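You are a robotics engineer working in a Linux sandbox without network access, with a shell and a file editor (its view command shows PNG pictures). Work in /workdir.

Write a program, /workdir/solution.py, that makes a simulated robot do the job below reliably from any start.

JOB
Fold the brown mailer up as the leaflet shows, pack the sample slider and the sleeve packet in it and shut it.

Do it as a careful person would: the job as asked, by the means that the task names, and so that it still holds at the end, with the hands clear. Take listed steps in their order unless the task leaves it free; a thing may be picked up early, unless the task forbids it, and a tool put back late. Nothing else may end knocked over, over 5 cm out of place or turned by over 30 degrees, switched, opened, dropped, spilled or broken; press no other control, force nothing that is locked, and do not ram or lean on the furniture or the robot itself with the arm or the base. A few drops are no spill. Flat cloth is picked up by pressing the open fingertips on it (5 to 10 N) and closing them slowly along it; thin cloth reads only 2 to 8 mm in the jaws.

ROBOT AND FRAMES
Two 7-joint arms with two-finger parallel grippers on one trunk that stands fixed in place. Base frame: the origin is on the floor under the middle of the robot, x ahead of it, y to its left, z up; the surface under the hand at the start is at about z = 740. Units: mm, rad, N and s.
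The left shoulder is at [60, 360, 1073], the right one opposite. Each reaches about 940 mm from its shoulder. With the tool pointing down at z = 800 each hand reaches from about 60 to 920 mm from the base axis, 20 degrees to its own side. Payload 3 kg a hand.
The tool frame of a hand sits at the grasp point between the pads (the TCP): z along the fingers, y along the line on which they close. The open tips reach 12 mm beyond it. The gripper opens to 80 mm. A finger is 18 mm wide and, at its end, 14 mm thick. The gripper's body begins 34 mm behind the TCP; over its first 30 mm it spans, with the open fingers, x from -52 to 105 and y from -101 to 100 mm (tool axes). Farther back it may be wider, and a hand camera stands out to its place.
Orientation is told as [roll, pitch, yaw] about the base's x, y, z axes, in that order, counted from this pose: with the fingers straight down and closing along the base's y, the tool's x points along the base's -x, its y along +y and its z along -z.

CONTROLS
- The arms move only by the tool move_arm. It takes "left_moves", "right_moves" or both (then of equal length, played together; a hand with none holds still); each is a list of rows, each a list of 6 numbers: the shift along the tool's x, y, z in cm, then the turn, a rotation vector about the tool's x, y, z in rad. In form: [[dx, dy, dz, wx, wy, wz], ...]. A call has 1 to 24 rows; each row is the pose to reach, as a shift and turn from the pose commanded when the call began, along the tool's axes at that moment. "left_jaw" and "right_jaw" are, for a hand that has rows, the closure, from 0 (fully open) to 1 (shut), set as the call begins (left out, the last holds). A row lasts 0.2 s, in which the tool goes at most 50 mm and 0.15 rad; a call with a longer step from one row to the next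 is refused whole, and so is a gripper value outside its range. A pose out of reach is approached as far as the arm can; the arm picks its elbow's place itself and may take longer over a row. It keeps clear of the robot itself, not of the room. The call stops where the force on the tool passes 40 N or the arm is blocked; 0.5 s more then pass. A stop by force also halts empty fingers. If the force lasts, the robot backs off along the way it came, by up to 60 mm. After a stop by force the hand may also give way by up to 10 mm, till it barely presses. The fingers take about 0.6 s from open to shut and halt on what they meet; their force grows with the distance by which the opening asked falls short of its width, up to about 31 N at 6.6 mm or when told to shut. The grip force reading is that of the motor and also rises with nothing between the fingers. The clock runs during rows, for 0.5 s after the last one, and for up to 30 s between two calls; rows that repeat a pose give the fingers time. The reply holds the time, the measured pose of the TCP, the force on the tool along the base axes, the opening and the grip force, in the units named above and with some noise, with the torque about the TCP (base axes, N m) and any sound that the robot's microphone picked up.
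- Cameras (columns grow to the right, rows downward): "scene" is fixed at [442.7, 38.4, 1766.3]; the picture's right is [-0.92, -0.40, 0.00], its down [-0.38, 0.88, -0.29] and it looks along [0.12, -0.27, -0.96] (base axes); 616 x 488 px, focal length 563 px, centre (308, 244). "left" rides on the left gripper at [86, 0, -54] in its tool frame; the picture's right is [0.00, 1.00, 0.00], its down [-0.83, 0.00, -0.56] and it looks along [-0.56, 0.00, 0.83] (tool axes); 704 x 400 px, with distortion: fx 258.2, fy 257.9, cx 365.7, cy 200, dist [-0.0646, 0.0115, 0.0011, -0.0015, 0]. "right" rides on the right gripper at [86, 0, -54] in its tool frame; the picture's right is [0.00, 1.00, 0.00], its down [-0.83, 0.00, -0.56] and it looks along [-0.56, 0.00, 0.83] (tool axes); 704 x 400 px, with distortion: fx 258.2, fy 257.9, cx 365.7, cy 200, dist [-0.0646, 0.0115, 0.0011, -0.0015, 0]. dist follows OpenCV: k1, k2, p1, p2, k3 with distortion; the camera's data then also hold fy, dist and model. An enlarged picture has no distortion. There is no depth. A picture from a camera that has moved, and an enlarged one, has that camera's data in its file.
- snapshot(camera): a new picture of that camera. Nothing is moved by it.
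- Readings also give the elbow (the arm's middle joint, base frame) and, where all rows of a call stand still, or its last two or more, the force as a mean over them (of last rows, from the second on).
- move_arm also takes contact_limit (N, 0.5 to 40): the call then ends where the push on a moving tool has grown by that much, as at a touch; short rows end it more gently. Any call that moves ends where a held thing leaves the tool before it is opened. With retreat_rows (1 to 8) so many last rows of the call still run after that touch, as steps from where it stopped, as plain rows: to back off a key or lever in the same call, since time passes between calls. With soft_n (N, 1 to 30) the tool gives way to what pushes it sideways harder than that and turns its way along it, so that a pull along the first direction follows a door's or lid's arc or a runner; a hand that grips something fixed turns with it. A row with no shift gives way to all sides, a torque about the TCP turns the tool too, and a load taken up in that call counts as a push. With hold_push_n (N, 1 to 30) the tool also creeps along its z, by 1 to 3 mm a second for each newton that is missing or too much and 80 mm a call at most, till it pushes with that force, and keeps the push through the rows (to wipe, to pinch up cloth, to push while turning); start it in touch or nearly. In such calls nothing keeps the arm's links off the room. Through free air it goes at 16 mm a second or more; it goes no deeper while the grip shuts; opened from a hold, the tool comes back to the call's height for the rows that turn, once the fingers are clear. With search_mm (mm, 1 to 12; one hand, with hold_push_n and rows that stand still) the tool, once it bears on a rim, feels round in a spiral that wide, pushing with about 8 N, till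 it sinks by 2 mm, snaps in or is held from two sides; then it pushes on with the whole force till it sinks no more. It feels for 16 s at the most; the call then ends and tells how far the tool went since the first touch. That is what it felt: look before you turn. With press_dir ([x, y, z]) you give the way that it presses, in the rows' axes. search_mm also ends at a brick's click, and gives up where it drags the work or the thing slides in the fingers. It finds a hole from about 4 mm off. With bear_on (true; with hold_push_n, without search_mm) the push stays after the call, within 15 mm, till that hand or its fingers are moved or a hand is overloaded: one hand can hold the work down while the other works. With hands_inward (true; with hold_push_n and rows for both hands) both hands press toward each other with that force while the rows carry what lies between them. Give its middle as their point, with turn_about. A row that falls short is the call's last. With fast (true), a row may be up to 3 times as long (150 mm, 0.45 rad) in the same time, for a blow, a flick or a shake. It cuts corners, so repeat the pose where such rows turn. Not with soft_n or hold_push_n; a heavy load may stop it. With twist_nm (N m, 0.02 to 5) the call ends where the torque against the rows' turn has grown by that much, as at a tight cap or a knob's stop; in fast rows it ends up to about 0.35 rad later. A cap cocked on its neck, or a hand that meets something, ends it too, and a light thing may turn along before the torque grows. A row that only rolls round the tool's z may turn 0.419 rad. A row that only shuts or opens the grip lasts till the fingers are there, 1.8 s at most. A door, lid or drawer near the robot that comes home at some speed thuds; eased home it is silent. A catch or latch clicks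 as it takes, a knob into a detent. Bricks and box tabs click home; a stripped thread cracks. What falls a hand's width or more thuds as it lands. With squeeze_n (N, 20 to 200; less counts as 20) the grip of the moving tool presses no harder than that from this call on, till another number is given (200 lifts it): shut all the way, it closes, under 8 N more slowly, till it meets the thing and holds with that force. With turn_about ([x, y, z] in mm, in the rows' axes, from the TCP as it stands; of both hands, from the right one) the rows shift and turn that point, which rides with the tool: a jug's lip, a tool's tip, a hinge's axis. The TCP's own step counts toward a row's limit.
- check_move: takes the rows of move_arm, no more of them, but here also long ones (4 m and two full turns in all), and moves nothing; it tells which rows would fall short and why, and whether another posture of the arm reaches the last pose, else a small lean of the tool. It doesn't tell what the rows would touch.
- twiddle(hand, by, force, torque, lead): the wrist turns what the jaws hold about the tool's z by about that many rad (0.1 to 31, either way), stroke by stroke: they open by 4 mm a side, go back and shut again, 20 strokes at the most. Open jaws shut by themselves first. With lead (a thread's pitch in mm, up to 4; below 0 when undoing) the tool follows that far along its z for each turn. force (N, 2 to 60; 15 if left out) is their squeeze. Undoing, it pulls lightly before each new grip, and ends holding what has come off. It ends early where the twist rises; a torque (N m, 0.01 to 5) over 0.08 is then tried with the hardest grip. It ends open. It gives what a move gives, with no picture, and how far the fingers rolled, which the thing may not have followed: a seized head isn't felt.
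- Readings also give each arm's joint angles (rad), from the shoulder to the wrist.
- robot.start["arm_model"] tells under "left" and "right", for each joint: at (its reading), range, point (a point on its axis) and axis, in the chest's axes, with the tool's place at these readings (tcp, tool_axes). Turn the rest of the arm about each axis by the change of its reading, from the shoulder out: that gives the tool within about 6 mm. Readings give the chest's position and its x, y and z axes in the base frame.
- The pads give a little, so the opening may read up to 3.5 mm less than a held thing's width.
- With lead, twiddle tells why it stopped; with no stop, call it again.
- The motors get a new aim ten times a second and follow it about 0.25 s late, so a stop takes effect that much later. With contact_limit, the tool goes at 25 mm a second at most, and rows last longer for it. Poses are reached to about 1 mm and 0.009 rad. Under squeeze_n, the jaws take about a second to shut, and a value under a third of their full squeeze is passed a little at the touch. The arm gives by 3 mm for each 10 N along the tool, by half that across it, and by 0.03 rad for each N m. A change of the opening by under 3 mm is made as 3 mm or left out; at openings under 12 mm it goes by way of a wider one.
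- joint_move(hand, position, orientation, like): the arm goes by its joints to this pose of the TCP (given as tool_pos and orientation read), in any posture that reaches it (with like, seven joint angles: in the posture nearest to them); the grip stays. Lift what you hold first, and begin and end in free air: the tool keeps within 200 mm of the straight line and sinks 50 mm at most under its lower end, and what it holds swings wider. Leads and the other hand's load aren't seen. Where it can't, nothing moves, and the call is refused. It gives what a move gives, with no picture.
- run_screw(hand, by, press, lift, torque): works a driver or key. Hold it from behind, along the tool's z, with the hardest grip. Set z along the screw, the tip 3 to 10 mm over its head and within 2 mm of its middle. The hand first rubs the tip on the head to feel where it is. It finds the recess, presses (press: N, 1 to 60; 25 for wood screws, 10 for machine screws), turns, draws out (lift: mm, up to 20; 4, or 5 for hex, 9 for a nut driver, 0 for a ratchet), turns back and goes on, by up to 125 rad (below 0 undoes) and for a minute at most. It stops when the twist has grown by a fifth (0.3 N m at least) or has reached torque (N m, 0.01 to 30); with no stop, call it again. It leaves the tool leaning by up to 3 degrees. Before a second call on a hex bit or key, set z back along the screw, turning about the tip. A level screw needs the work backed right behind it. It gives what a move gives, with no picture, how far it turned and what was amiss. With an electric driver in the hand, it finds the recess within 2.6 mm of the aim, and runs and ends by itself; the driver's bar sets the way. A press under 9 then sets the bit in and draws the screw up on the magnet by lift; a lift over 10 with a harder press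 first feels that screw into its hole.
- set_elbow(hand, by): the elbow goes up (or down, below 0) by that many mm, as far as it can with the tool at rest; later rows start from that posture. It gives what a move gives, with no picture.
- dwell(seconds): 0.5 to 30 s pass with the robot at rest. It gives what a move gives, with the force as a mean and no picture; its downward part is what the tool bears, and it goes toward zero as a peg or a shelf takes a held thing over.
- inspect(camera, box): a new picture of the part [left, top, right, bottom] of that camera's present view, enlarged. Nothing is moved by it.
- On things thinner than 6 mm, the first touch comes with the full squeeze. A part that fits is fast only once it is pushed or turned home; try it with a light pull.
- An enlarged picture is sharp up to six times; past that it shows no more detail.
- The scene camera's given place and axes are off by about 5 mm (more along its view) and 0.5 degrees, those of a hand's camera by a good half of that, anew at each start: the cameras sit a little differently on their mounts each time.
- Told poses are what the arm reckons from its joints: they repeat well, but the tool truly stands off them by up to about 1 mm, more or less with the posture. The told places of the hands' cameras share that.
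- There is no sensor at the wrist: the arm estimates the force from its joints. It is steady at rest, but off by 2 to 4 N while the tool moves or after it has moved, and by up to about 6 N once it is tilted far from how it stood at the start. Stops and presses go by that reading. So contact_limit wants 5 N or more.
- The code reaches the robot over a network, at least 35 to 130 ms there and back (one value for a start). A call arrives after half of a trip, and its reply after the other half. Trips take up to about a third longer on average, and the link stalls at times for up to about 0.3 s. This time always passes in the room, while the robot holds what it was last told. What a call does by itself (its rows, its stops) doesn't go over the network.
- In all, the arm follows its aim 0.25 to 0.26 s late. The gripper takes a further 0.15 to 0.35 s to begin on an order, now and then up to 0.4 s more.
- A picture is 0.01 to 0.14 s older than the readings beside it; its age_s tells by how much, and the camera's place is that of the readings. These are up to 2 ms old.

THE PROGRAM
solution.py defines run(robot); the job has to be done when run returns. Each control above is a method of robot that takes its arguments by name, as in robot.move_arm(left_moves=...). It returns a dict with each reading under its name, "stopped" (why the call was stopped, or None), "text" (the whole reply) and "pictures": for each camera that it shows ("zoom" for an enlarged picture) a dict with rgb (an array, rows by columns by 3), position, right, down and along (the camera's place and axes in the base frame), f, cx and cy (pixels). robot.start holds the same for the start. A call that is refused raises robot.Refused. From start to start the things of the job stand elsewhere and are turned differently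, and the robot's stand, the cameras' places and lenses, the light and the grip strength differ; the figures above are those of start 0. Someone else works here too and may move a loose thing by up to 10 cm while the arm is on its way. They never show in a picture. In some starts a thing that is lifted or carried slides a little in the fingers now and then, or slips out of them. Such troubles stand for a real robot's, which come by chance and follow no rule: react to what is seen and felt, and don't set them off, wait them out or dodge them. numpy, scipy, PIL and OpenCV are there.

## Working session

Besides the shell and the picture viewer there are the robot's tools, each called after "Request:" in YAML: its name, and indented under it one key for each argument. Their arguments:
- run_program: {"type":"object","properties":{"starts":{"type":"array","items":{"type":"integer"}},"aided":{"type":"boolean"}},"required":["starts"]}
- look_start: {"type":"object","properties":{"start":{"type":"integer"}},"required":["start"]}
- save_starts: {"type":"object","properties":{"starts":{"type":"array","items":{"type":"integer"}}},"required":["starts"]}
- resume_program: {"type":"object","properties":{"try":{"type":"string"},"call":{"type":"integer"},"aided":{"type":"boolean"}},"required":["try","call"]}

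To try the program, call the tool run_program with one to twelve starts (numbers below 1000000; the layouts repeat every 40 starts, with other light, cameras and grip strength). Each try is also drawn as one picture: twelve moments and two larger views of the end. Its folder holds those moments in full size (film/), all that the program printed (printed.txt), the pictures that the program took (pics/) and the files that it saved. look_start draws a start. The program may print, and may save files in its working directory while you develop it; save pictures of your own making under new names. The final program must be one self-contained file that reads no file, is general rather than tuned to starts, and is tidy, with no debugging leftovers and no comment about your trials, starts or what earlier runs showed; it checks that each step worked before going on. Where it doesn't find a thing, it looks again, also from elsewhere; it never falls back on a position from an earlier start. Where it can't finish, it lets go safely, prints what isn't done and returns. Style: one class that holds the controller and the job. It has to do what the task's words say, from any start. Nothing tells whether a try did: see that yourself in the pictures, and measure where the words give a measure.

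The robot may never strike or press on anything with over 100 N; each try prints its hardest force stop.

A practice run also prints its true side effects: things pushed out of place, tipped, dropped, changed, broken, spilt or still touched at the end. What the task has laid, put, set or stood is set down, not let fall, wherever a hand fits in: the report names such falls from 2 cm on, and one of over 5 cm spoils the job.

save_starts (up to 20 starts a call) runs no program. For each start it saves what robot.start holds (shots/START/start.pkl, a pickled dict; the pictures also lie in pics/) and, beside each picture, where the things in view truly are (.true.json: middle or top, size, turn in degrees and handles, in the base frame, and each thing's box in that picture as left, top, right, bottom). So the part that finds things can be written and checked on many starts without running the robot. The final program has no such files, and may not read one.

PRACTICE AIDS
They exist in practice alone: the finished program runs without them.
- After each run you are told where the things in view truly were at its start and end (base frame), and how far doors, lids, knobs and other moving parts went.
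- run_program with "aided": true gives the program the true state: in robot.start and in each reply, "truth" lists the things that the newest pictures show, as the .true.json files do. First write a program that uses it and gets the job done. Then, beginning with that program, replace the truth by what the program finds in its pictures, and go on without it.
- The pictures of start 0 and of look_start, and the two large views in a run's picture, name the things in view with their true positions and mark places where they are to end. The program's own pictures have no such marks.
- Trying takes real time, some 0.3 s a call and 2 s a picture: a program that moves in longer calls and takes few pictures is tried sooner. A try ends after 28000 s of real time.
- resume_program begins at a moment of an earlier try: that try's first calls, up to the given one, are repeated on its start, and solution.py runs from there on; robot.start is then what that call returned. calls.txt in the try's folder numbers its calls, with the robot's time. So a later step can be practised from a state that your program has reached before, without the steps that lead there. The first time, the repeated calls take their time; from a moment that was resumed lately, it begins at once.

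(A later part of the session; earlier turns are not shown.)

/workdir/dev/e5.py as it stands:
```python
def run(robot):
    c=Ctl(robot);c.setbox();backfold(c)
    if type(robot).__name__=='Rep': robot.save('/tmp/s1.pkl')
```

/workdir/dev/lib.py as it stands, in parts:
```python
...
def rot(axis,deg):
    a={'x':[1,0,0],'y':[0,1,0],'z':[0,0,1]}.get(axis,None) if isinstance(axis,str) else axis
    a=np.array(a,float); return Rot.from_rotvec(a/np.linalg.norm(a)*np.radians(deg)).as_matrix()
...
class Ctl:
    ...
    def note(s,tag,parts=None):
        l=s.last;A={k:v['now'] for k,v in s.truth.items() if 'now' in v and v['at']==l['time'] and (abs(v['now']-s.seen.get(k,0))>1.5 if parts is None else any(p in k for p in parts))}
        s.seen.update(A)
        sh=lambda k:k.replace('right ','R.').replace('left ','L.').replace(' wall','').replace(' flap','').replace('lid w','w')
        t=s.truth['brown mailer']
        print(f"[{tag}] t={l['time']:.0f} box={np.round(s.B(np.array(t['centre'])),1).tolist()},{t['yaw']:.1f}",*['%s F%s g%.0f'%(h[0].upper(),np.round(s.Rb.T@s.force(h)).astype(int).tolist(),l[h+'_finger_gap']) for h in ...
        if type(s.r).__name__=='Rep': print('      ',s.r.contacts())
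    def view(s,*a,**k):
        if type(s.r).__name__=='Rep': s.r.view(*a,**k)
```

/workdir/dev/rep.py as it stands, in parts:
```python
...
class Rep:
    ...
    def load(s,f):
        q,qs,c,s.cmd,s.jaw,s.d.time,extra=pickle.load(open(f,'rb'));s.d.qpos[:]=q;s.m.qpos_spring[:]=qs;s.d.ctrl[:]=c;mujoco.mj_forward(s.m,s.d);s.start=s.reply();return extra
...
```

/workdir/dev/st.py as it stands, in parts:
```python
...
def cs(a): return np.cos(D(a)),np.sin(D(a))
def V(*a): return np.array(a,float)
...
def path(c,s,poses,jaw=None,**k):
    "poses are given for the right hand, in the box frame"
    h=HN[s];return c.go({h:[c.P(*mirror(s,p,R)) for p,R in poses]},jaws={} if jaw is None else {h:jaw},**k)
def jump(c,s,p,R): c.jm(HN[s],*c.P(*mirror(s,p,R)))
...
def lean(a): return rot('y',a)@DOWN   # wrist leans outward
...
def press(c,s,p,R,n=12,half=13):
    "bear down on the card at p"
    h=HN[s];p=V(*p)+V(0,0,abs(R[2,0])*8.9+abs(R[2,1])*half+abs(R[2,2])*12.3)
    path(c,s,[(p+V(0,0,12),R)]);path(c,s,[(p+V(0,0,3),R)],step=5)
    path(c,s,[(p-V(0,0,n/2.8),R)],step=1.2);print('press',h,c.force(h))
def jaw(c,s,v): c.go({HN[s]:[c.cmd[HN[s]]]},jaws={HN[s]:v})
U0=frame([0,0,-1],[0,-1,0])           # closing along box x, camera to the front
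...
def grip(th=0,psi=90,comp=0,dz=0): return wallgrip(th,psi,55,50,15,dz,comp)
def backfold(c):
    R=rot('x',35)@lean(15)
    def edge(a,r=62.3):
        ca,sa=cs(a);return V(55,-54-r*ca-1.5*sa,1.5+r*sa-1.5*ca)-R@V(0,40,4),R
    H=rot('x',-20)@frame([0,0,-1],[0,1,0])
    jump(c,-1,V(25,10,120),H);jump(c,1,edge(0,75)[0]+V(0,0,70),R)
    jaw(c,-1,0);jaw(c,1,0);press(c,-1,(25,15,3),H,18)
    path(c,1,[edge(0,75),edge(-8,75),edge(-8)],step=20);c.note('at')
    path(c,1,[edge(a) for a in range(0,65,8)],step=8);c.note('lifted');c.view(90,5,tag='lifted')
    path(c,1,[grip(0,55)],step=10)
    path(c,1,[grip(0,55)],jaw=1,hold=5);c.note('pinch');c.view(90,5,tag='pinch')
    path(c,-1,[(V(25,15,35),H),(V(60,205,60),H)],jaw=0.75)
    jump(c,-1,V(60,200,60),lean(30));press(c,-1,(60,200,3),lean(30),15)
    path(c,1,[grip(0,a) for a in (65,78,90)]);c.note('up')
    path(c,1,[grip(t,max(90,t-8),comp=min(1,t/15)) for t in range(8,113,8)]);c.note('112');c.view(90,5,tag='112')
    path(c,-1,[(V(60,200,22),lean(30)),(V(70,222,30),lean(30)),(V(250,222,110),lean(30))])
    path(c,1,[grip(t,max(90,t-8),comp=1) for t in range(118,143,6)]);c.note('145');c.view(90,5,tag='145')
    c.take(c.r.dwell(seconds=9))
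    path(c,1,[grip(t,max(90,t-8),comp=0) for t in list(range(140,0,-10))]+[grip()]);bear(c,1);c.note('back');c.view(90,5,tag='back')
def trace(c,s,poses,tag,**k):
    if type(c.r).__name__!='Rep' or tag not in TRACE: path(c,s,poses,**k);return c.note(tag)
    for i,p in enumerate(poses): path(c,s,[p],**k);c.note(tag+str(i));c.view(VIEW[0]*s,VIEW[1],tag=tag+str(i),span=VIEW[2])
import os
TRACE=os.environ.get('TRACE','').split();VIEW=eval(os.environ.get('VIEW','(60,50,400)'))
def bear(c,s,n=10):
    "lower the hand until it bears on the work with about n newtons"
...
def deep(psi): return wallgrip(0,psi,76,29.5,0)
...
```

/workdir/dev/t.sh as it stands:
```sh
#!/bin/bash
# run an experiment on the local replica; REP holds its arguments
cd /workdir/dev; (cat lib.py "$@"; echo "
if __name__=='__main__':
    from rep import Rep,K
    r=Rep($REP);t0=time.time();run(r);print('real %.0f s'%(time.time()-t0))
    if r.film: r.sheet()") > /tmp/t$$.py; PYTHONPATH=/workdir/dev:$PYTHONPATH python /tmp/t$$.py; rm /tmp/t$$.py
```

Request:
resume_program:
  try: "runs/023_start6"
  call: 44
  aided: true

```text
start 6: the program crashed; ended at 115 s after 23 calls; force stops 0; side effects: sample box front is still touched; picture: runs/035_start6/film.png
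truly, at the start (base frame, mm): brown mailer middle [496.0, 14.0, 741.0], turned 90.0 degrees; sample slider middle [631.0, 370.0, 749.0], turned -123.0 degrees; brown mailer inside top [492.0, 14.0, 743.0], turned 90.0 degrees; sleeve packet middle [674.0, -159.0, 749.0], turned -146.0 degrees; brown mailer left front ear middle [580.0, -100.0, 741.0], turned to -0.0 degrees (shut 90.0, open 0.0); brown mailer left wall top middle [496.0, -146.0, 741.0], turned to 0.0 degrees (shut 90.0, open 0.0); brown mailer left inner wall middle [496.0, -180.0, 741.0], turned to 0.0 degrees (shut 90.0, open 0.0); brown mailer left outer wall middle [496.0, -111.0, 741.0], turned to -0.0 degrees (shut 90.0, open 0.0); brown mailer front wall middle [581.0, 14.0, 741.0], turned to 0.0 degrees (shut 90.0, open 0.0); brown mailer left back ear middle [412.0, -100.0, 741.0], turned to 0.0 degrees (shut 90.0, open 0.0); brown mailer right inner wall middle [496.0, 208.0, 741.0], turned to 0.0 degrees (shut 90.0, open 0.0); brown mailer right wall top middle [496.0, 174.0, 741.0], turned to 0.0 degrees (shut 90.0, open 0.0); brown mailer right front ear middle [580.0, 128.0, 741.0], turned to -0.0 degrees (shut 90.0, open 0.0); brown mailer right outer wall middle [496.0, 139.0, 741.0], turned to -0.0 degrees (shut 90.0, open 0.0); brown mailer back wall middle [410.0, 14.0, 741.0], turned to -0.0 degrees (shut 90.0, open 0.0); brown mailer right back ear middle [412.0, 128.0, 741.0], turned to -0.0 degrees (shut 90.0, open 0.0)
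truly, at the end (base frame, mm): brown mailer middle [422.0, -1.0, 741.0], turned -90.0 degrees; sample slider middle [631.0, 370.0, 749.0], turned -123.0 degrees; brown mailer inside top [426.0, -1.0, 743.0], turned -90.0 degrees; sleeve packet middle [674.0, -159.0, 749.0], turned -146.0 degrees; brown mailer front wall middle [361.0, -1.0, 772.0], turned to 77.2 degrees (shut 90.0, open 0.0); brown mailer right front ear middle [362.0, -115.0, 771.0], turned to 0.9 degrees (shut 90.0, open 0.0); brown mailer right outer wall middle [422.0, -126.0, 742.0], turned to 0.0 degrees (shut 90.0, open 0.0); brown mailer right wall top middle [423.0, -161.0, 742.0], turned to 0.1 degrees (shut 90.0, open 0.0); brown mailer right inner wall middle [423.0, -195.0, 742.0], turned to 0.0 degrees (shut 90.0, open 0.0); brown mailer back wall middle [508.0, -1.0, 741.0], turned to -0.0 degrees (shut 90.0, open 0.0); brown mailer left front ear middle [361.0, 113.0, 771.0], turned to 0.0 degrees (shut 90.0, open 0.0); brown mailer right back ear middle [507.0, -115.0, 742.0], turned to 0.1 degrees (shut 90.0, open 0.0); brown mailer left lid wing middle [592.0, 104.0, 742.0], turned to 0.1 degrees (shut 90.0, open 0.0); brown mailer left outer wall middle [422.0, 124.0, 742.0], turned to 0.0 degrees (shut 90.0, open 0.0); brown mailer left back ear middle [506.0, 113.0, 742.0], turned to 1.2 degrees (shut 90.0, open 0.0); brown mailer left wall top middle [422.0, 159.0, 742.0], turned to 0.2 degrees (shut 90.0, open 0.0)
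truly, parts that move: brown mailer left front ear turns from 90 (shut) to 0 (open) degrees: -0 at the start, -0 to -0 on the way, 0 at the end; brown mailer left wall top turns from 90 (shut) to 0 (open) degrees: 0 at the start, 0 to 0.3 on the way, 0.2 at the end; brown mailer left inner wall turns from 90 (shut) to 0 (open) degrees: 0 at the start, 0 to 0 on the way, 0 at the end; brown mailer left outer wall turns from 90 (shut) to 0 (open) degrees: -0 at the start, -0 to 0.1 on the way, 0 at the end; brown mailer front wall turns from 90 (shut) to 0 (open) degrees: 0 at the start, 0 to 77.2 on the way, 77.2 at the end; brown mailer left back ear turns from 90 (shut) to 0 (open) degrees: 0 at the start, 0 to 1.2 on the way, 1.2 at the end; brown mailer right inner wall turns from 90 (shut) to 0 (open) degrees: 0 at the start, 0 to 0 on the way, 0 at the end; brown mailer right wall top turns from 90 (shut) to 0 (open) degrees: 0 at the start, 0 to 0.1 on the way, 0.1 at the end
press left [-5.2  5.4 20.4]
[at] t=82 box=[1.0, -0.0, 1.0],-90.0 L F[-6, -5, 20] g80 R F[0, 0, -3] g80 
[lifted] t=86 box=[1.0, 1.0, 2.0],-89.0 L F[-2, -1, 18] g80 R F[-1, -3, -6] g80 front=63
[pinch] t=91 box=[1.0, 1.0, 1.0],-89.0 L F[-2, -1, 18] g80 R F[0, 1, -1] g3 front=54
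press left [-4.1  1.3 14.6]
  NOTE ["right hand out of reach, approached as far as the arm can: row 5 (row 5: the arm would meet the robot's body; short by 5.0 mm and 0.105 rad)"]
[up] t=100 box=[2.0, 2.0, 1.0],-90.0 L F[-1, -3, 14] g20 R F[0, 1, 2] g3 front=77
  NOTE ["right hand out of reach, approached as far as the arm can: row 1 (row 1: the arm would meet the robot's body; short by 9.0 mm and 0.105 rad)"]
[112] t=101 box=[2.0, 2.0, 1.0],-90.0 L F[-1, -3, 14] g20 R F[0, 1, 2] g3 
  NOTE ["right hand out of reach, approached as far as the arm can: row 1 (row 1: the arm would meet the robot's body; short by 34.0 mm and 0.087 rad)"]
[145] t=104 box=[2.0, 1.0, 1.0],-90.0 L F[1, -1, 2] g20 R F[0, 0, 3] g3 
  NOTE ["right hand out of reach, approached as far as the arm can: row 1 (row 1: the arm would meet the robot's body; short by 30.0 mm and 0.122 rad)"]
Traceback (most recent call last):
  File "solution.py", line 270, in run
    c=Ctl(robot);c.setbox();backfold(c);ears(c,-1);pitch(c,1,-5);swap(c,-1,deep(85));ears(c,1);upright(c,1);side(c,1);rollover(c,1)
                            ~~~~~~~~^^^
  File "solution.py", line 139, in backfold
    path(c,1,[grip(t,max(90,t-8),comp=0) for t in list(range(140,0,-10))]+[grip()]);bear(c,1);c.note('back');c.view(90,5,tag='back')
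    ~~~~^^^^^^^^^^^^^^^^^^^^^^^^^^^^^^^^^^^^^^^^^^^^^^^^^^^^^^^^^^^^^^^^^^^^^^^^^^^
  File "solution.py", line 100, in path
    h=HN[s];return c.go({h:[c.P(*mirror(s,p,R)) for p,R in poses]},jaws={} if jaw is None else {h:jaw},**k)
                   ~~~~^^^^^^^^^^^^^^^^^^^^^^^^^^^^^^^^^^^^^^^^^^^^^^^^^^^^^^^^^^^^^^^^^^^^^^^^^^^^^^^^^^^^
  File "solution.py", line 60, in go
    r=s.take(s.r.move_arm(**args))
             ~~~~~~~~~~~~^^^^^^^^
Refused: row 1 steps farther than a row can; nothing moved
```

```bash
cd /workdir; cat runs/035_start6/calls.txt | tail -26 | cut -c1-100; python - <<'E'
import pickle,numpy as np
np.set_printoptions(precision=3,suppress=True)
s=pickle.load(open('shots/0/start.pkl','rb'))
for h in('left','right'):
    m=s['arm_model'][h]
    print(h,{k:np.array(v) for k,v in m.items()} if isinstance(m,dict) else m)
print(s['arm_model'].keys())
E
```

```text
41 59.1 s move_arm
42 60.5 s move_arm
43 62.0 s move_arm
44 64.0 s joint_move
45 67.2 s joint_move
46 72.4 s joint_move
47 73.8 s move_arm
48 75.6 s move_arm
49 76.8 s move_arm
50 77.8 s move_arm
51 80.0 s move_arm
52 81.8 s move_arm
53 86.0 s move_arm
54 87.9 s move_arm
55 90.7 s move_arm
56 92.5 s move_arm
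57 94.7 s joint_move
58 95.5 s move_arm
59 96.5 s move_arm
60 98.5 s move_arm
61 100.5 s move_arm
62 101.3 s move_arm
63 103.3 s move_arm
64 104.1 s move_arm
65 113.7 s dwell
66 114.5 s move_arm
left {'at': array([ 0.327,  0.128,  0.082,  2.085, -0.012,  0.93 ,  0.415]), 'range': array([[-2.862,  2.862],
       [-1.728,  1.728],
       [-2.862,  2.862],
       [ 0.105,  3.037],
       [-2.862,  2.862],
       [-0.576,  3.124],
       [-3.648,  2.077]]), 'point': array([[ 60. , 360. ,   0. ],
       [ 60. , 360. ,   0. ],
       [ 98.2, 347.1, 313.4],
       [173.3, 314.5, 302.9],
       [500.3, 171.3, 139.2],
       [500.3, 171.3, 139.2],
       [580.8, 135.7,  32.2]]), 'axis': array([[ 0.   ,  0.   , -1.   ],
       [ 0.321,  0.947,  0.   ],
       [-0.121,  0.041, -0.992],
       [ 0.397,  0.918, -0.011],
       [-0.733,  0.324,  0.598],
       [ 0.403,  0.915, -0.001],
       [ 0.001,  0.001,  1.   ]]), 'slides': array([False, False, False, False, False, False, False]), 'tcp': array([580.7, 135.6, -67.8]), 'tool_axes': array([[-1.   , -0.001,  0.001],
       [-0.001,  1.   , -0.001],
       [-0.001, -0.001, -1.   ]])}
right {'at': array([ 0.032, -0.058,  0.023,  2.192, -0.001,  1.008,  0.054]), 'range': array([[-2.862,  2.862],
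       [-1.728,  1.728],
       [-2.862,  2.862],
       [ 0.105,  3.037],
       [-2.862,  2.862],
       [-0.576,  3.124],
       [-3.648,  2.077]]), 'point': array([[  60. , -360. ,    0. ],
       [  60. , -360. ,    0. ],
       [  41.5, -360.6,  315.5],
       [ 123.8, -356.1,  320.3],
       [ 492. , -336. ,  185.1],
       [ 492. , -336. ,  185.1],
       [ 579.9, -331.3,   78.2]]), 'axis': array([[ 0.   ,  0.   ,  1.   ],
       [-0.032,  1.   ,  0.   ],
       [-0.058, -0.002,  0.998],
       [-0.055,  0.999, -0.001],
       [ 0.845,  0.046, -0.534],
       [-0.056,  0.998, -0.003],
       [ 0.001, -0.003, -1.   ]]), 'slides': array([False, False, False, False, False, False, False]), 'tcp': array([ 580. , -331.6,  -21.8]), 'tool_axes': array([[-1.   , -0.002, -0.001],
       [-0.002,  1.   , -0.003],
       [ 0.001, -0.003, -1.   ]])}
dict_keys(['left', 'right'])
```

View /workdir/runs/035_start6/film.png

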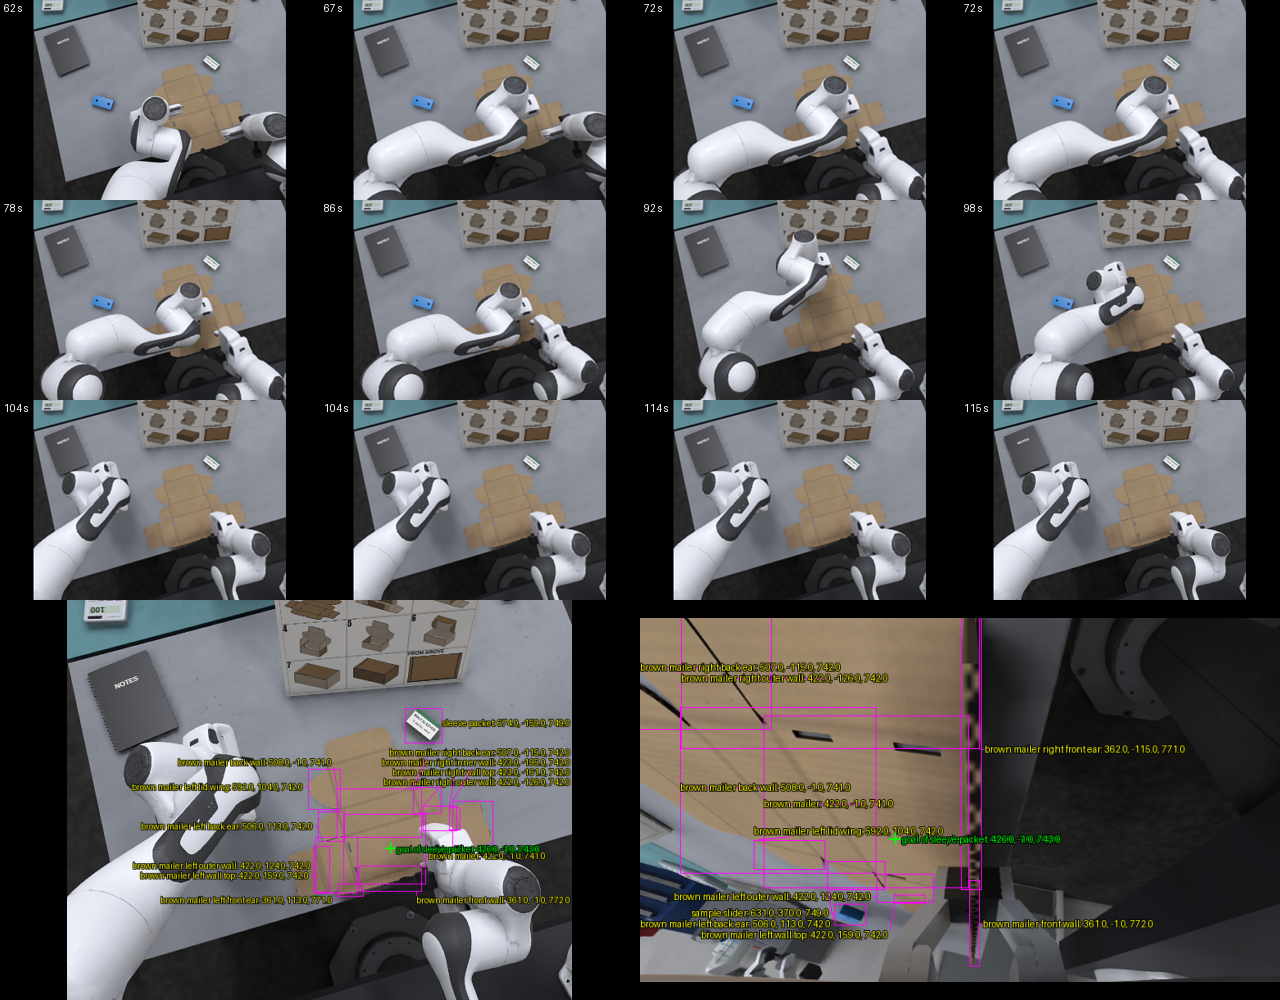

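```bash
cd /workdir; cat > dev/arm.py <<'E'
class Arm:
    def __init__(s,model,chest):
        s.m={k:np.array(v,float) for k,v in model.items()};s.chest=np.array(chest,float)
    def fk(s,q):
        m=s.m;R=np.eye(3);t=s.chest.copy();P=[];A=[]
        for p,a,d in zip(m['point'],m['axis'],q-m['at']):
            P.append(R@p+t);A.append(R@a);Q=Rot.from_rotvec(a*d).as_matrix();t=t+R@(p-Q@p);R=R@Q
        return np.array(P),np.array(A),R@m['tcp']+t,R@m['tool_axes'].T
    def ik(s,p,R,q,fix=None,n=60):
        q=np.array(q,float);lo,hi=s.m['range'].T
        for _ in range(n):
            P,A,t,T=s.fk(q);e=np.r_[(p-t)/300,Rot.from_matrix(R@T.T).as_rotvec()]
            if np.abs(e).max()<1e-3: return q
            J=np.vstack([np.cross(A,t-P).T/300,A.T])
            if fix is not None: J[:,fix]=0
            d=J.T@np.linalg.solve(J@J.T+1e-3*np.eye(6),e);q=np.clip(q+d*min(1,.4/np.abs(d).max()),lo,hi)
        return None
E
cat > /tmp/a.py <<'E'
import pickle
np.set_printoptions(precision=2,suppress=True,linewidth=200)
s=pickle.load(open('/workdir/shots/0/start.pkl','rb'));A=Arm(s['arm_model']['right'],s['chest position'])
rng=np.random.default_rng(0)
def family(p,R):
    out=[]
    for q7 in np.arange(-3.6,2.1,.3):
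        S=[]
        for i in range(6):
            q=rng.uniform(*A.m['range'].T)*.6;q[3]=2.4;q[6]=q7;q=A.ik(p,R,q,6)
            if q is not None and not any(np.abs(A.fk(q)[0][3]-A.fk(o)[0][3]).max()<10 for o in S): S.append(q)
        for q in S: P=A.fk(q)[0];print(q,'elbow',P[3].round(),'wrist',P[4].round())
Rb=rot('z',-90)
for tag,(p,R) in dict(edge=(V(55,-120,22),rot('x',35)@lean(15)),grip=grip()).items():
    print(tag);family(V(420,0,740)+Rb@p,Rb@R)
E
cat dev/lib.py dev/st.py dev/arm.py /tmp/a.py > /tmp/b.py; time python /tmp/b.py
```

```text
edge
[-0.75 -0.96  2.2   2.54  2.84  0.28 -2.7 ] elbow [-106. -116. 1213.] wrist [143. -32. 921.]
[-0.63 -1.09  2.19  2.57  2.68  0.34 -2.4 ] elbow [-145. -128. 1177.] wrist [127. -46. 905.]
[-0.11 -1.73  2.25  2.7   2.43  0.81 -1.5 ] elbow [-235. -263.  973.] wrist [ 114. -115.  874.]
[-0.26  0.67  1.    2.72 -2.43  0.9   1.2 ] elbow [ 303. -354. 1292.] wrist [ 257. -139.  966.]
[ 0.26  0.41  0.6   2.67 -2.44  0.67  1.5 ] elbow [ 231. -267. 1336.] wrist [ 258. -115.  975.]
grip
[ 0.15  0.61  0.65  2.16  2.67 -0.34 -3.6 ] elbow [ 284. -276. 1296.] wrist [ 405.  -32. 1012.]
[ 0.05  0.65  0.81  2.2   2.38 -0.37 -3.3 ] elbow [ 293. -289. 1291.] wrist [ 380.  -25. 1014.]
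[-0.08  0.73  0.99  2.27  2.06 -0.45 -3.  ] elbow [ 310. -312. 1278.] wrist [ 353.  -24. 1014.]
[ 0.62  0.32  0.26  2.58  1.1   0.1  -1.8 ] elbow [ 191. -241. 1348.] wrist [280. -90. 996.]
[-0.77 -1.63  1.78  2.58  2.04  1.57 -1.8 ] elbow [-110.  -84. 1037.] wrist [280. -89. 997.]
[ 0.28  0.35  0.54  2.64  0.71  0.01 -1.5 ] elbow [ 217. -270. 1345.] wrist [ 278. -115.  990.]
[ 0.15  0.37  0.6   2.68  0.33 -0.02 -1.2 ] elbow [ 229. -287. 1343.] wrist [ 284. -139.  983.]
[ 0.08  0.39  0.59  2.69 -0.06 -0.03 -0.9 ] elbow [ 239. -300. 1340.] wrist [ 297. -162.  977.]
[ 0.01  0.41  0.57  2.67 -0.44 -0.02 -0.6 ] elbow [ 249. -313. 1335.] wrist [ 316. -179.  973.]
[-0.09  0.45  0.61  2.63 -0.82  0.02 -0.3 ] elbow [ 263. -332. 1328.] wrist [ 340. -190.  970.]
[ 2.8  -0.58 -2.34  2.56 -1.23  0.17 -0.  ] elbow [ 288. -378. 1306.] wrist [ 366. -194.  969.]
[ 0.76  0.53 -0.25  2.25 -2.15 -0.42  1.2 ] elbow [ 239. -218. 1307.] wrist [ 448. -139.  983.]
[ 0.56  0.53 -0.    2.19 -2.46 -0.36  1.5 ] elbow [ 255. -238. 1305.] wrist [ 454. -115.  990.]
[ 0.43  0.54  0.18  2.15 -2.76 -0.34  1.8 ] elbow [ 264. -249. 1303.] wrist [452. -89. 997.]
real	0m5.034s
user	0m4.857s
sys	0m0.161s
```

```bash
cd /workdir; cat > /tmp/a.py <<'E'
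import pickle
np.set_printoptions(precision=2,suppress=True,linewidth=200)
s=pickle.load(open('/workdir/shots/0/start.pkl','rb'));A=Arm(s['arm_model']['right'],s['chest position'])
def family(p,R):
    out=[]
    for q7 in np.arange(-3.6,2.1,.3):
        for q5 in (0.,1.5,-1.5):
            q=A.ik(p,R,[.3,.3,.3,2.5,q5,.2,q7],6,40)
            if q is not None and abs(q[0])<1.6 and abs(q[2])<1.6: out.append(q);break
    return out
Rb=rot('z',-90)
for xe in (285,344,450):
  for yc in (0,100):
    for pit,le in ((35,15),(35,0),(22,15),(22,0)):
        F=family(V(xe+76,yc,740)+Rb@V(55,-116,0)-Rb@rot('x',pit)@lean(le)@V(0,40,4),Rb@rot('x',pit)@lean(le))
        print(xe,yc,pit,le,' | '.join('%.1f: %.1f %.2f ey%.0f'%(q[6],q[4],q[5],A.fk(q)[0][3][1]) for q in F[::2]))
E
cat dev/lib.py dev/st.py dev/arm.py /tmp/a.py > /tmp/b.py; time python /tmp/b.py
```

```text
285 0 35 15 0.9: -2.5 1.23 ey-453 | 1.5: -2.4 0.71 ey-270
285 0 35 0 1.2: -1.9 0.72 ey-245
285 0 22 15 0.9: -2.3 0.85 ey-435 | 1.5: -2.4 0.40 ey-271
285 0 22 0 -1.5: 1.3 -0.37 ey-132 | 1.2: -1.8 0.07 ey-166
285 100 35 15 1.2: -2.2 0.90 ey-267
285 100 35 0 
285 100 22 15 -1.2: 0.8 -0.55 ey-133 | -0.6: 0.3 -0.44 ey-119 | 1.5: -2.2 0.23 ey-183
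285 100 22 0 -2.7: 2.5 -0.41 ey-90 | 0.6: -1.0 0.13 ey-144
344 0 35 15 0.9: -2.5 1.01 ey-442 | 1.5: -2.5 0.59 ey-267
344 0 35 0 0.9: -2.1 1.10 ey-367
344 0 22 15 -3.3: 2.8 0.16 ey-137 | 1.2: -2.4 0.41 ey-324 | 1.8: -2.7 0.20 ey-225
344 0 22 0 -3.0: 2.6 -0.17 ey-108 | -1.8: 1.4 -0.46 ey-148 | -1.2: 0.9 -0.25 ey-130 | 0.9: -1.8 0.32 ey-238 | 1.5: -2.1 -0.13 ey-126
344 100 35 15 0.9: -2.3 1.06 ey-355 | 1.5: -2.2 0.42 ey-182
344 100 35 0 -2.1: 1.9 -0.47 ey-78
344 100 22 15 -3.0: 2.7 -0.01 ey-104 | -1.2: 0.7 -0.48 ey-142 | -0.6: 0.1 -0.41 ey-123 | 0.9: -2.1 0.63 ey-319 | 1.5: -2.3 0.12 ey-177
344 100 22 0 -3.0: 2.6 -0.40 ey-88 | 0.3: -0.8 0.05 ey-131
450 0 35 15 0.6: -2.5 0.90 ey-490 | 1.2: -2.5 0.51 ey-324 | 1.8: -2.8 0.31 ey-210
450 0 35 0 -1.5: 1.0 -0.51 ey-120 | -0.9: 0.5 -0.37 ey-95 | 1.2: -2.0 0.24 ey-176 | 1.8: -2.4 -0.02 ey-106
450 0 22 15 -3.6: 2.8 0.04 ey-175 | -3.0: 2.4 0.16 ey-132 | -1.2: 0.3 -0.49 ey-218 | -0.6: -0.3 -0.49 ey-175 | 0.6: -2.2 0.51 ey-426 | 1.2: -2.4 0.14 ey-288 | 1.8: -2.8 0.04 ey-229
450 0 22 0 -3.3: 2.7 -0.25 ey-125 | -2.7: 2.1 -0.27 ey-135 | -1.8: 1.3 -0.10 ey-117 | -1.2: 0.6 -0.16 ey-133 | -0.6: -0.1 -0.17 ey-138 | -0.0: -0.8 -0.16 ey-141 | 0.6: -1.6 0.22 ey-240 | 1.5: -2.2 -0.26 ey-117
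450 100 35 15 -1.2: 0.6 -0.58 ey-121 | -0.6: 0.1 -0.50 ey-91 | 0.9: -2.3 0.69 ey-318 | 1.5: -2.4 0.24 ey-174
450 100 35 0 -3.0: 2.7 -0.33 ey-63 | -2.4: 2.0 -0.41 ey-77
450 100 22 15 -3.3: 2.6 -0.12 ey-128 | -2.7: 2.2 -0.03 ey-111 | -1.8: 1.0 -0.42 ey-177 | -1.2: 0.5 -0.33 ey-156 | -0.6: -0.1 -0.31 ey-143 | -0.0: -0.7 -0.35 ey-125 | 0.6: -1.1 -0.52 ey-83 | 1.2: -2.1 -0.01 ey-187 | 1.8: -2.6 -0.11 ey-153
450 100 22 0 -3.3: 2.7 -0.47 ey-100 | -0.9: 0.5 0.05 ey-97 | -0.3: -0.3 0.04 ey-121 | 0.3: -1.1 0.22 ey-174
real	0m11.293s
user	0m11.231s
sys	0m0.205s
```

```bash
cd /workdir; cat > /tmp/a.py <<'E'
import pickle
np.set_printoptions(precision=2,suppress=True,linewidth=200)
s=pickle.load(open('/workdir/shots/0/start.pkl','rb'));A=Arm(s['arm_model']['right'],s['chest position'])
def family(p,R):
    out=[]
    for q5 in np.arange(-2,2.1,.5):
        for q7 in (-q5-.9,-q5+.6):
            q=A.ik(p,R,[.3,.3,.3,2.5,q5,.2,q7],4,30)
            if q is not None and abs(q[0])<1.9 and abs(q[2])<1.9: out.append(q);break
    return out
Rb=rot('z',-90)
for xe in (285,344,450):
    C={'down %d %d'%(pit,le):(V(70,-116,0)-rot('x',pit)@lean(le)@V(0,40,4),rot('x',pit)@lean(le)) for pit,le in((12,0),(12,15),(20,0),(20,-10))}
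    C.update({'U %d'%pit:(V(20,-125,5),rot('x',pit)@U0) for pit in(0,10,20)});C['grip']=grip();C['deep']=deep(90)
    for k,(p,R) in C.items():
        F=family(V(xe+76,0,740)+Rb@p,Rb@R)
        print(xe,k,' | '.join('%.1f: %.2f %.1f y%.0f'%(q[4],q[5],q[3],A.fk(q)[0][3][1]) for q in F))
E
cat dev/lib.py dev/st.py dev/arm.py /tmp/a.py > /tmp/b.py; time python /tmp/b.py
```

```text
285 down 12 0 -2.0: -0.22 2.5 y-138 | -1.5: -0.05 2.6 y-179 | -1.0: -0.16 2.7 y-159 | -0.5: -0.17 2.8 y-162 | 0.0: -0.17 2.8 y-163 | 0.5: -0.17 2.8 y-161 | 1.0: -0.16 2.7 y-155 | 1.5: -0.57 2.5 y-193 | 2.0: -0.22 2.5 y-144
285 down 12 15 0.0: -0.57 2.9 y-183
285 down 20 0 -2.0: -0.05 2.5 y-149 | 0.0: -0.25 2.8 y-138 | 0.5: -0.26 2.8 y-140 | 1.0: -0.31 2.7 y-140
285 down 20 -10 -1.5: 0.62 2.6 y-265 | -1.0: 0.16 2.7 y-169 | -0.5: 0.06 2.8 y-150 | 2.0: -0.54 2.4 y-125
285 U 0 -1.0: 0.17 2.6 y-227 | -0.5: 0.06 2.7 y-198 | 0.0: 0.04 2.7 y-184 | 0.5: 0.06 2.7 y-170 | 1.0: 0.17 2.6 y-151 | 2.0: -0.56 2.3 y-181
285 U 10 -1.0: -0.01 2.6 y-166 | -0.5: -0.07 2.7 y-157 | 0.0: -0.08 2.7 y-153 | 0.5: -0.07 2.7 y-147 | 1.0: -0.01 2.6 y-138 | 2.0: -0.39 2.3 y-135
285 U 20 2.0: -0.27 2.4 y-108
285 grip -2.0: -0.28 2.5 y-240 | -1.5: 0.11 2.6 y-357 | -1.0: -0.11 2.7 y-296 | -0.5: -0.13 2.8 y-289 | 0.0: -0.13 2.8 y-287 | 0.5: -0.13 2.8 y-281 | 1.0: -0.11 2.7 y-269 | 1.5: 0.10 2.6 y-223 | 2.0: -0.28 2.5 y-277
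285 deep -1.5: 0.76 2.6 y-443 | -1.0: 0.25 2.7 y-304 | -0.5: 0.12 2.7 y-257 | 0.0: 0.10 2.8 y-232 | 0.5: 0.12 2.7 y-208 | 1.0: 0.25 2.7 y-172
344 down 12 0 -2.0: -0.32 2.3 y-126 | -1.5: 0.17 2.5 y-247 | -1.0: -0.09 2.6 y-181 | -0.5: -0.12 2.7 y-173 | 0.0: -0.13 2.7 y-169 | 0.5: -0.12 2.7 y-163 | 1.0: -0.09 2.6 y-151 | 1.5: 0.16 2.5 y-115 | 2.0: -0.32 2.3 y-165
344 down 12 15 -0.5: -0.51 2.7 y-176 | 0.0: -0.47 2.8 y-216 | 0.5: -0.51 2.7 y-251
344 down 20 0 -2.0: -0.09 2.4 y-147 | -1.0: -0.28 2.6 y-119 | -0.5: -0.25 2.7 y-131 | 0.0: -0.24 2.8 y-137 | 0.5: -0.25 2.7 y-140 | 1.0: -0.28 2.6 y-143 | 2.0: -0.09 2.4 y-113
344 down 20 -10 -1.5: 0.59 2.5 y-273 | -1.0: 0.15 2.6 y-167 | -0.5: 0.05 2.7 y-142 | 0.0: 0.02 2.7 y-130 | 0.5: 0.05 2.7 y-118 | 2.0: -0.55 2.3 y-134
344 U 0 -1.5: 0.74 2.5 y-378 | -1.0: 0.26 2.5 y-256 | -0.5: 0.13 2.6 y-214 | 0.0: 0.10 2.6 y-190 | 0.5: 0.13 2.6 y-168 | 1.0: 0.26 2.5 y-139
344 U 10 -1.0: 0.04 2.6 y-181 | -0.5: -0.04 2.6 y-163 | 0.0: -0.05 2.7 y-154 | 0.5: -0.04 2.6 y-145 | 1.0: 0.04 2.6 y-130 | 2.0: -0.45 2.2 y-152
344 U 20 -0.5: -0.16 2.7 y-122 | 0.0: -0.16 2.7 y-122 | 0.5: -0.16 2.7 y-120 | 1.0: -0.14 2.6 y-114 | 2.0: -0.26 2.3 y-106
344 grip -2.0: -0.47 2.3 y-202 | -1.5: 0.45 2.5 y-457 | -1.0: 0.07 2.6 y-346 | -0.5: -0.01 2.7 y-316 | 0.0: -0.03 2.7 y-299 | 0.5: -0.01 2.7 y-280 | 1.0: 0.06 2.6 y-250 | 1.5: 0.45 2.5 y-164 | 2.0: -0.47 2.3 y-317
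344 deep -1.5: 0.89 2.5 y-474 | -1.0: 0.36 2.5 y-333 | -0.5: 0.20 2.6 y-271 | 0.0: 0.17 2.6 y-235 | 0.5: 0.20 2.6 y-200 | 1.0: 0.36 2.5 y-152
450 down 12 0 -2.0: -0.54 2.0 y-103 | -1.5: 0.49 2.3 y-354 | -1.0: 0.10 2.4 y-239 | -0.5: 0.01 2.5 y-203 | 0.0: -0.01 2.5 y-183 | 0.5: 0.01 2.5 y-163 | 1.0: 0.10 2.4 y-133 | 1.5: 0.49 2.3 y-71 | 2.0: -0.54 2.0 y-221
450 down 12 15 -2.0: -0.05 2.2 y-296 | -1.0: -0.33 2.4 y-223 | -0.5: -0.28 2.5 y-246 | 0.0: -0.27 2.5 y-257 | 0.5: -0.28 2.5 y-266 | 1.0: -0.33 2.4 y-280 | 2.0: -0.05 2.2 y-212
450 down 20 0 -2.0: -0.29 2.2 y-124 | -1.5: 0.05 2.3 y-210 | -1.0: -0.14 2.4 y-159 | -0.5: -0.16 2.5 y-154 | 0.0: -0.16 2.5 y-151 | 0.5: -0.16 2.5 y-147 | 1.0: -0.14 2.4 y-138 | 1.5: 0.05 2.3 y-103 | 2.0: -0.29 2.2 y-152
450 down 20 -10 -1.5: 0.65 2.3 y-308 | -1.0: 0.21 2.4 y-187 | -0.5: 0.09 2.5 y-146 | 0.0: 0.06 2.5 y-124 | 0.5: 0.09 2.5 y-104 | 1.0: 0.21 2.4 y-79
450 U 0 -1.5: 0.94 2.3 y-429 | -1.0: 0.44 2.3 y-306 | -0.5: 0.27 2.4 y-241 | 0.0: 0.23 2.4 y-200 | 0.5: 0.27 2.4 y-161 | 1.0: 0.44 2.3 y-113
450 U 10 -1.5: 0.60 2.3 y-339 | -1.0: 0.18 2.4 y-225 | -0.5: 0.07 2.4 y-186 | 0.0: 0.04 2.5 y-163 | 0.5: 0.06 2.4 y-143 | 1.0: 0.18 2.4 y-113
450 U 20 -1.0: -0.08 2.4 y-139 | -0.5: -0.12 2.5 y-129 | 0.0: -0.13 2.5 y-124 | 0.5: -0.12 2.5 y-118 | 1.0: -0.07 2.4 y-106 | 2.0: -0.36 2.1 y-127
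450 grip -1.5: 0.82 2.3 y-519 | -1.0: 0.35 2.3 y-410 | -0.5: 0.19 2.4 y-349 | 0.0: 0.15 2.4 y-308 | 0.5: 0.19 2.4 y-267 | 1.0: 0.35 2.3 y-207 | 1.5: 0.82 2.3 y-97
450 deep -1.5: 1.08 2.2 y-495 | -1.0: 0.56 2.3 y-374 | -0.5: 0.36 2.3 y-293 | 0.0: 0.31 2.4 y-237 | 0.5: 0.36 2.3 y-185 | 1.0: 0.56 2.3 y-119 | 1.5: 1.08 2.2 y-44
real	0m4.309s
user	0m4.013s
sys	0m0.247s
```

```bash
cd /workdir; python - <<'E'
s=open('dev/st.py').read()
a=s.index("def backfold(c):");b=s.index("    path(c,1,[grip(t,max(90,t-8),comp=min")
s=s[:a]+'''def backfold(c):
    def edge(a,r=62.3-BIAS):
        ca,sa=cs(a);k=np.clip(a/70,0,1);R=rot('x',12*(1-k))@lean(15*k*k)
        return V(55,-54-r*ca-1.5*sa,1.5+r*sa-1.5*ca)-R@V(0,40,3),R
    jump(c,-1,V(60,200,80),lean(30));jump(c,1,edge(0,75)[0]+V(0,0,70),edge(0)[1])
    jaw(c,-1,0.75);jaw(c,1,0);press(c,-1,(60,200,3),lean(30),18)
    path(c,1,[edge(0,75),edge(0,66)],step=20);path(c,1,[edge(0)],step=2);c.note('at')
    trace(c,1,[edge(a) for a in range(8,73,8)],'lifted',step=8)
    path(c,1,[(grip()[0]+V(0,14,0),grip()[1])],step=6);c.note('deeper')
    path(c,1,[grip()],jaw=1,hold=4,step=5);c.note('pinch');c.view(90,5,tag='pinch')
'''+s[b:]
s=s.replace("import os\n","import os\nBIAS=float(os.environ.get('BIAS',2))\n")
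open('dev/st.py','w').write(s)
E
export REP="k=K*1.1,mu=0.45,pad=0.8"; for b in 2 0.3 4; do BIAS=$b dev/t.sh st.py e5.py | cut -c1-260; done;  REP="k=K*1.1,mu=0.45,pad=0.5" TRACE=lifted dev/t.sh st.py e5.py | grep '^\[' | head -13| cut -c1-200
```

```text
press left [ 1.02709160e-02 -2.45867338e-02  1.65837045e+01]
[at] t=11 box=[0.2, 0.1, 1.6],-89.9 L F[0, 0, 17] g20 R F[1, -5, 0] g80 
       L.tipa|lid 6.6, L.tipb|lid 8.6, L.tipa|tuck flap 1.5, R.tipa|front 4.7
[lifted] t=13 box=[0.1, 24.0, 21.8],-88.0 L F[-5, 10, 17] g20 R F[7, -22, 8] g81 back=21
       L.tipa|tuck flap 3.3
[deeper] t=14 box=[-0.1, 22.6, 18.3],-88.1 L F[-5, 10, 17] g20 R F[9, -17, 5] g81 back=17
       R.tipa|front 21.8, L.tipa|lid 4.8, L.tipb|lid 11.9
[pinch] t=16 box=[-2.6, 31.3, 1.5],-87.9 L F[-3, 5, 17] g20 R F[0, 4, 6] g11 front=54 back=-0
       L.tipa|lid 13.3
[112] t=20 box=[-2.3, 71.4, 54.5],-88.1 L F[0, 2, 17] g20 R F[-10, -3, 13] g9 front=60 back=77
       
[145] t=23 box=[-2.1, 100.1, 54.9],-90.6 L F[0, 0, 0] g20 R F[-4, 2, 11] g12 front=86 back=102 R.outer=2
       L.tipa|lid 4.9, L.tipb|lid 6.0, R.outer|R.front ear 1.3, R.outer|R.back ear 1.6
bear right 71.3 [-1.50546477  0.56508844 12.06671841]
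[back] t=39 box=[0.2, 10.3, 1.5],-90.5 L F[0, 0, 0] g20 R F[-1, -2, 12] g3 front=80 back=47
       R.outer|R.back ear 1.4
real 8 s
press left [ 1.02709160e-02 -2.45867338e-02  1.65837045e+01]
[at] t=10 box=[0.0, 0.0, 1.5],-90.0 L F[0, 0, 17] g20 R F[0, -1, 0] g80 
       L.tipa|lid 6.6, L.tipb|lid 8.5, L.tipa|tuck flap 1.5, R.tipa|front 0.7
[lifted] t=14 box=[0.2, 19.0, 8.5],-88.2 L F[-4, 10, 17] g20 R F[3, -4, 1] g80 front=41 back=7
       L.tipa|lid 16.6, L.tipa|tuck flap 3.2
[deeper] t=15 box=[0.1, 18.3, 3.8],-88.3 L F[-4, 9, 17] g20 R F[2, -2, 1] g80 back=2
       R.tipa|front 4.1, L.tipa|lid 5.3, L.tipb|lid 11.8
[pinch] t=17 box=[0.3, 14.7, 1.5],-89.0 L F[0, 2, 17] g20 R F[-2, 9, 7] g7 front=76 back=-0
       L.tipa|lid 7.7, L.tipb|lid 11.9
[112] t=20 box=[1.4, 76.7, 53.3],-89.6 L F[1, 0, 17] g20 R F[-3, 4, 21] g3 front=-4 back=108
       L.tipb|lid 14.4
[145] t=23 box=[1.9, 98.2, 43.5],-90.1 L F[0, 0, 0] g20 R F[0, 1, 8] g2 front=-10 back=135 lid=10 L.back ear=-2
       L.tipa|lid 5.5, L.tipb|lid 5.4, floor|R.back ear 46.5, floor|L.back ear 46.4, R.outer|R.back ear 36.5, L.outer|L.back ear 32.8
bear right 42.1 [-9.13589503e-01 -7.60740064e-03  8.13027168e+00]
[back] t=41 box=[1.8, -0.1, 1.5],-90.0 L F[0, 0, 0] g20 R F[0, -1, 8] g3 front=90 back=68 lid=1 L.back ear=-0
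       floor|R.back ear 22.9, floor|L.back ear 22.9, R.outer|R.back ear 14.5, L.outer|L.back ear 13.5
real 6 s
press left [ 1.02709160e-02 -2.45867338e-02  1.65837045e+01]
[at] t=11 box=[0.6, 0.5, 1.6],-89.8 L F[0, 1, 17] g20 R F[2, -8, 0] g80 
       L.tipa|lid 6.6, L.tipb|lid 8.9, L.tipa|tuck flap 1.5, R.tipa|front 8.4
[lifted] t=13 box=[-0.4, 22.6, 8.1],-88.1 L F[-4, 9, 17] g20 R F[3, -4, 1] g80 front=38 back=7
       L.tipa|lid 20.7, L.tipa|tuck flap 2.0
[deeper] t=14 box=[-0.4, 22.1, 4.5],-88.1 L F[-4, 8, 17] g20 R F[2, -3, 1] g80 front=34 back=3
       R.tipa|front 3.9, L.tipa|lid 5.4, L.tipb|lid 11.3
[pinch] t=16 box=[-0.3, 20.0, 1.5],-88.6 L F[-1, 3, 17] g20 R F[-2, 8, 7] g9 front=69 back=-0
       L.tipa|lid 7.7, L.tipb|lid 14.5
[112] t=19 box=[-0.1, 81.1, 54.6],-89.1 L F[2, -1, 17] g20 R F[-7, 4, 34] g3 front=3 back=102
       L.tipa|lid 12.1
[145] t=23 box=[1.6, 97.8, 43.6],-90.0 L F[0, 0, 0] g20 R F[0, 1, 8] g2 front=-10 back=135 lid=10 L.back ear=-2
       L.tipa|lid 5.7, L.tipb|lid 5.2, floor|R.back ear 50.2, floor|L.back ear 50.1, R.outer|R.back ear 39.6, L.outer|L.back ear 36.0
bear right 42.8 [-9.14943424e-01 -9.26868855e-03  9.95246793e+00]
[back] t=41 box=[1.5, -0.0, 1.5],-90.0 L F[0, 0, 0] g20 R F[0, -1, 10] g3 front=90 back=68 lid=0 L.back ear=-0
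       floor|R.back ear 23.5, floor|L.back ear 23.4, R.outer|R.back ear 14.9, L.outer|L.back ear 13.5
real 6 s
[at] t=11 box=[0.2, 0.1, 1.6],-89.9 L F[0, 0, 17] g20 R F[1, -5, 0] g80 
[lifted0] t=11 box=[0.3, 0.3, 4.4],-89.9 L F[0, 0, 17] g20 R F[1, -5, 0] g80 back=2
[lifted1] t=12 box=[0.5, 0.6, 7.1],-89.8 L F[0, 1, 17] g20 R F[2, -7, 0] g80 back=5
[lifted2] t=13 box=[0.8, 1.5, 9.7],-89.7 L F[-1, 2, 17] g20 R F[3, -10, 1] g80 back=8
[lifted3] t=13 box=[1.0, 3.0, 12.3],-89.6 L F[-1, 4, 17] g20 R F[4, -13, 2] g81 back=11
[lifted4] t=14 box=[1.2, 5.4, 14.8],-89.3 L F[-2, 6, 17] g20 R F[5, -16, 3] g81 back=14
[lifted5] t=15 box=[1.0, 9.2, 17.0],-89.1 L F[-3, 7, 17] g20 R F[5, -17, 4] g81 back=16
[lifted6] t=16 box=[0.9, 13.9, 18.9],-88.7 L F[-3, 7, 17] g20 R F[5, -17, 5] g81 back=18
[lifted7] t=16 box=[1.2, 19.0, 20.7],-88.2 L F[-3, 7, 17] g20 R F[6, -18, 6] g81 back=20
[lifted8] t=17 box=[1.5, 20.1, 9.3],-87.7 L F[-3, 7, 17] g20 R F[1, -4, 1] g80 front=39 back=8
[deeper] t=18 box=[1.6, 19.6, 5.3],-87.7 L F[-3, 7, 17] g20 R F[1, -2, 1] g80 front=37 back=4
[pinch] t=20 box=[1.7, 16.0, 1.5],-88.4 L F[0, 1, 17] g20 R F[-2, 9, 7] g8 front=74 back=-0
[112] t=24 box=[2.6, 77.8, 53.7],-89.3 L F[1, 0, 17] g20 R F[-5, 4, 25] g3 front=-2 back=106
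```

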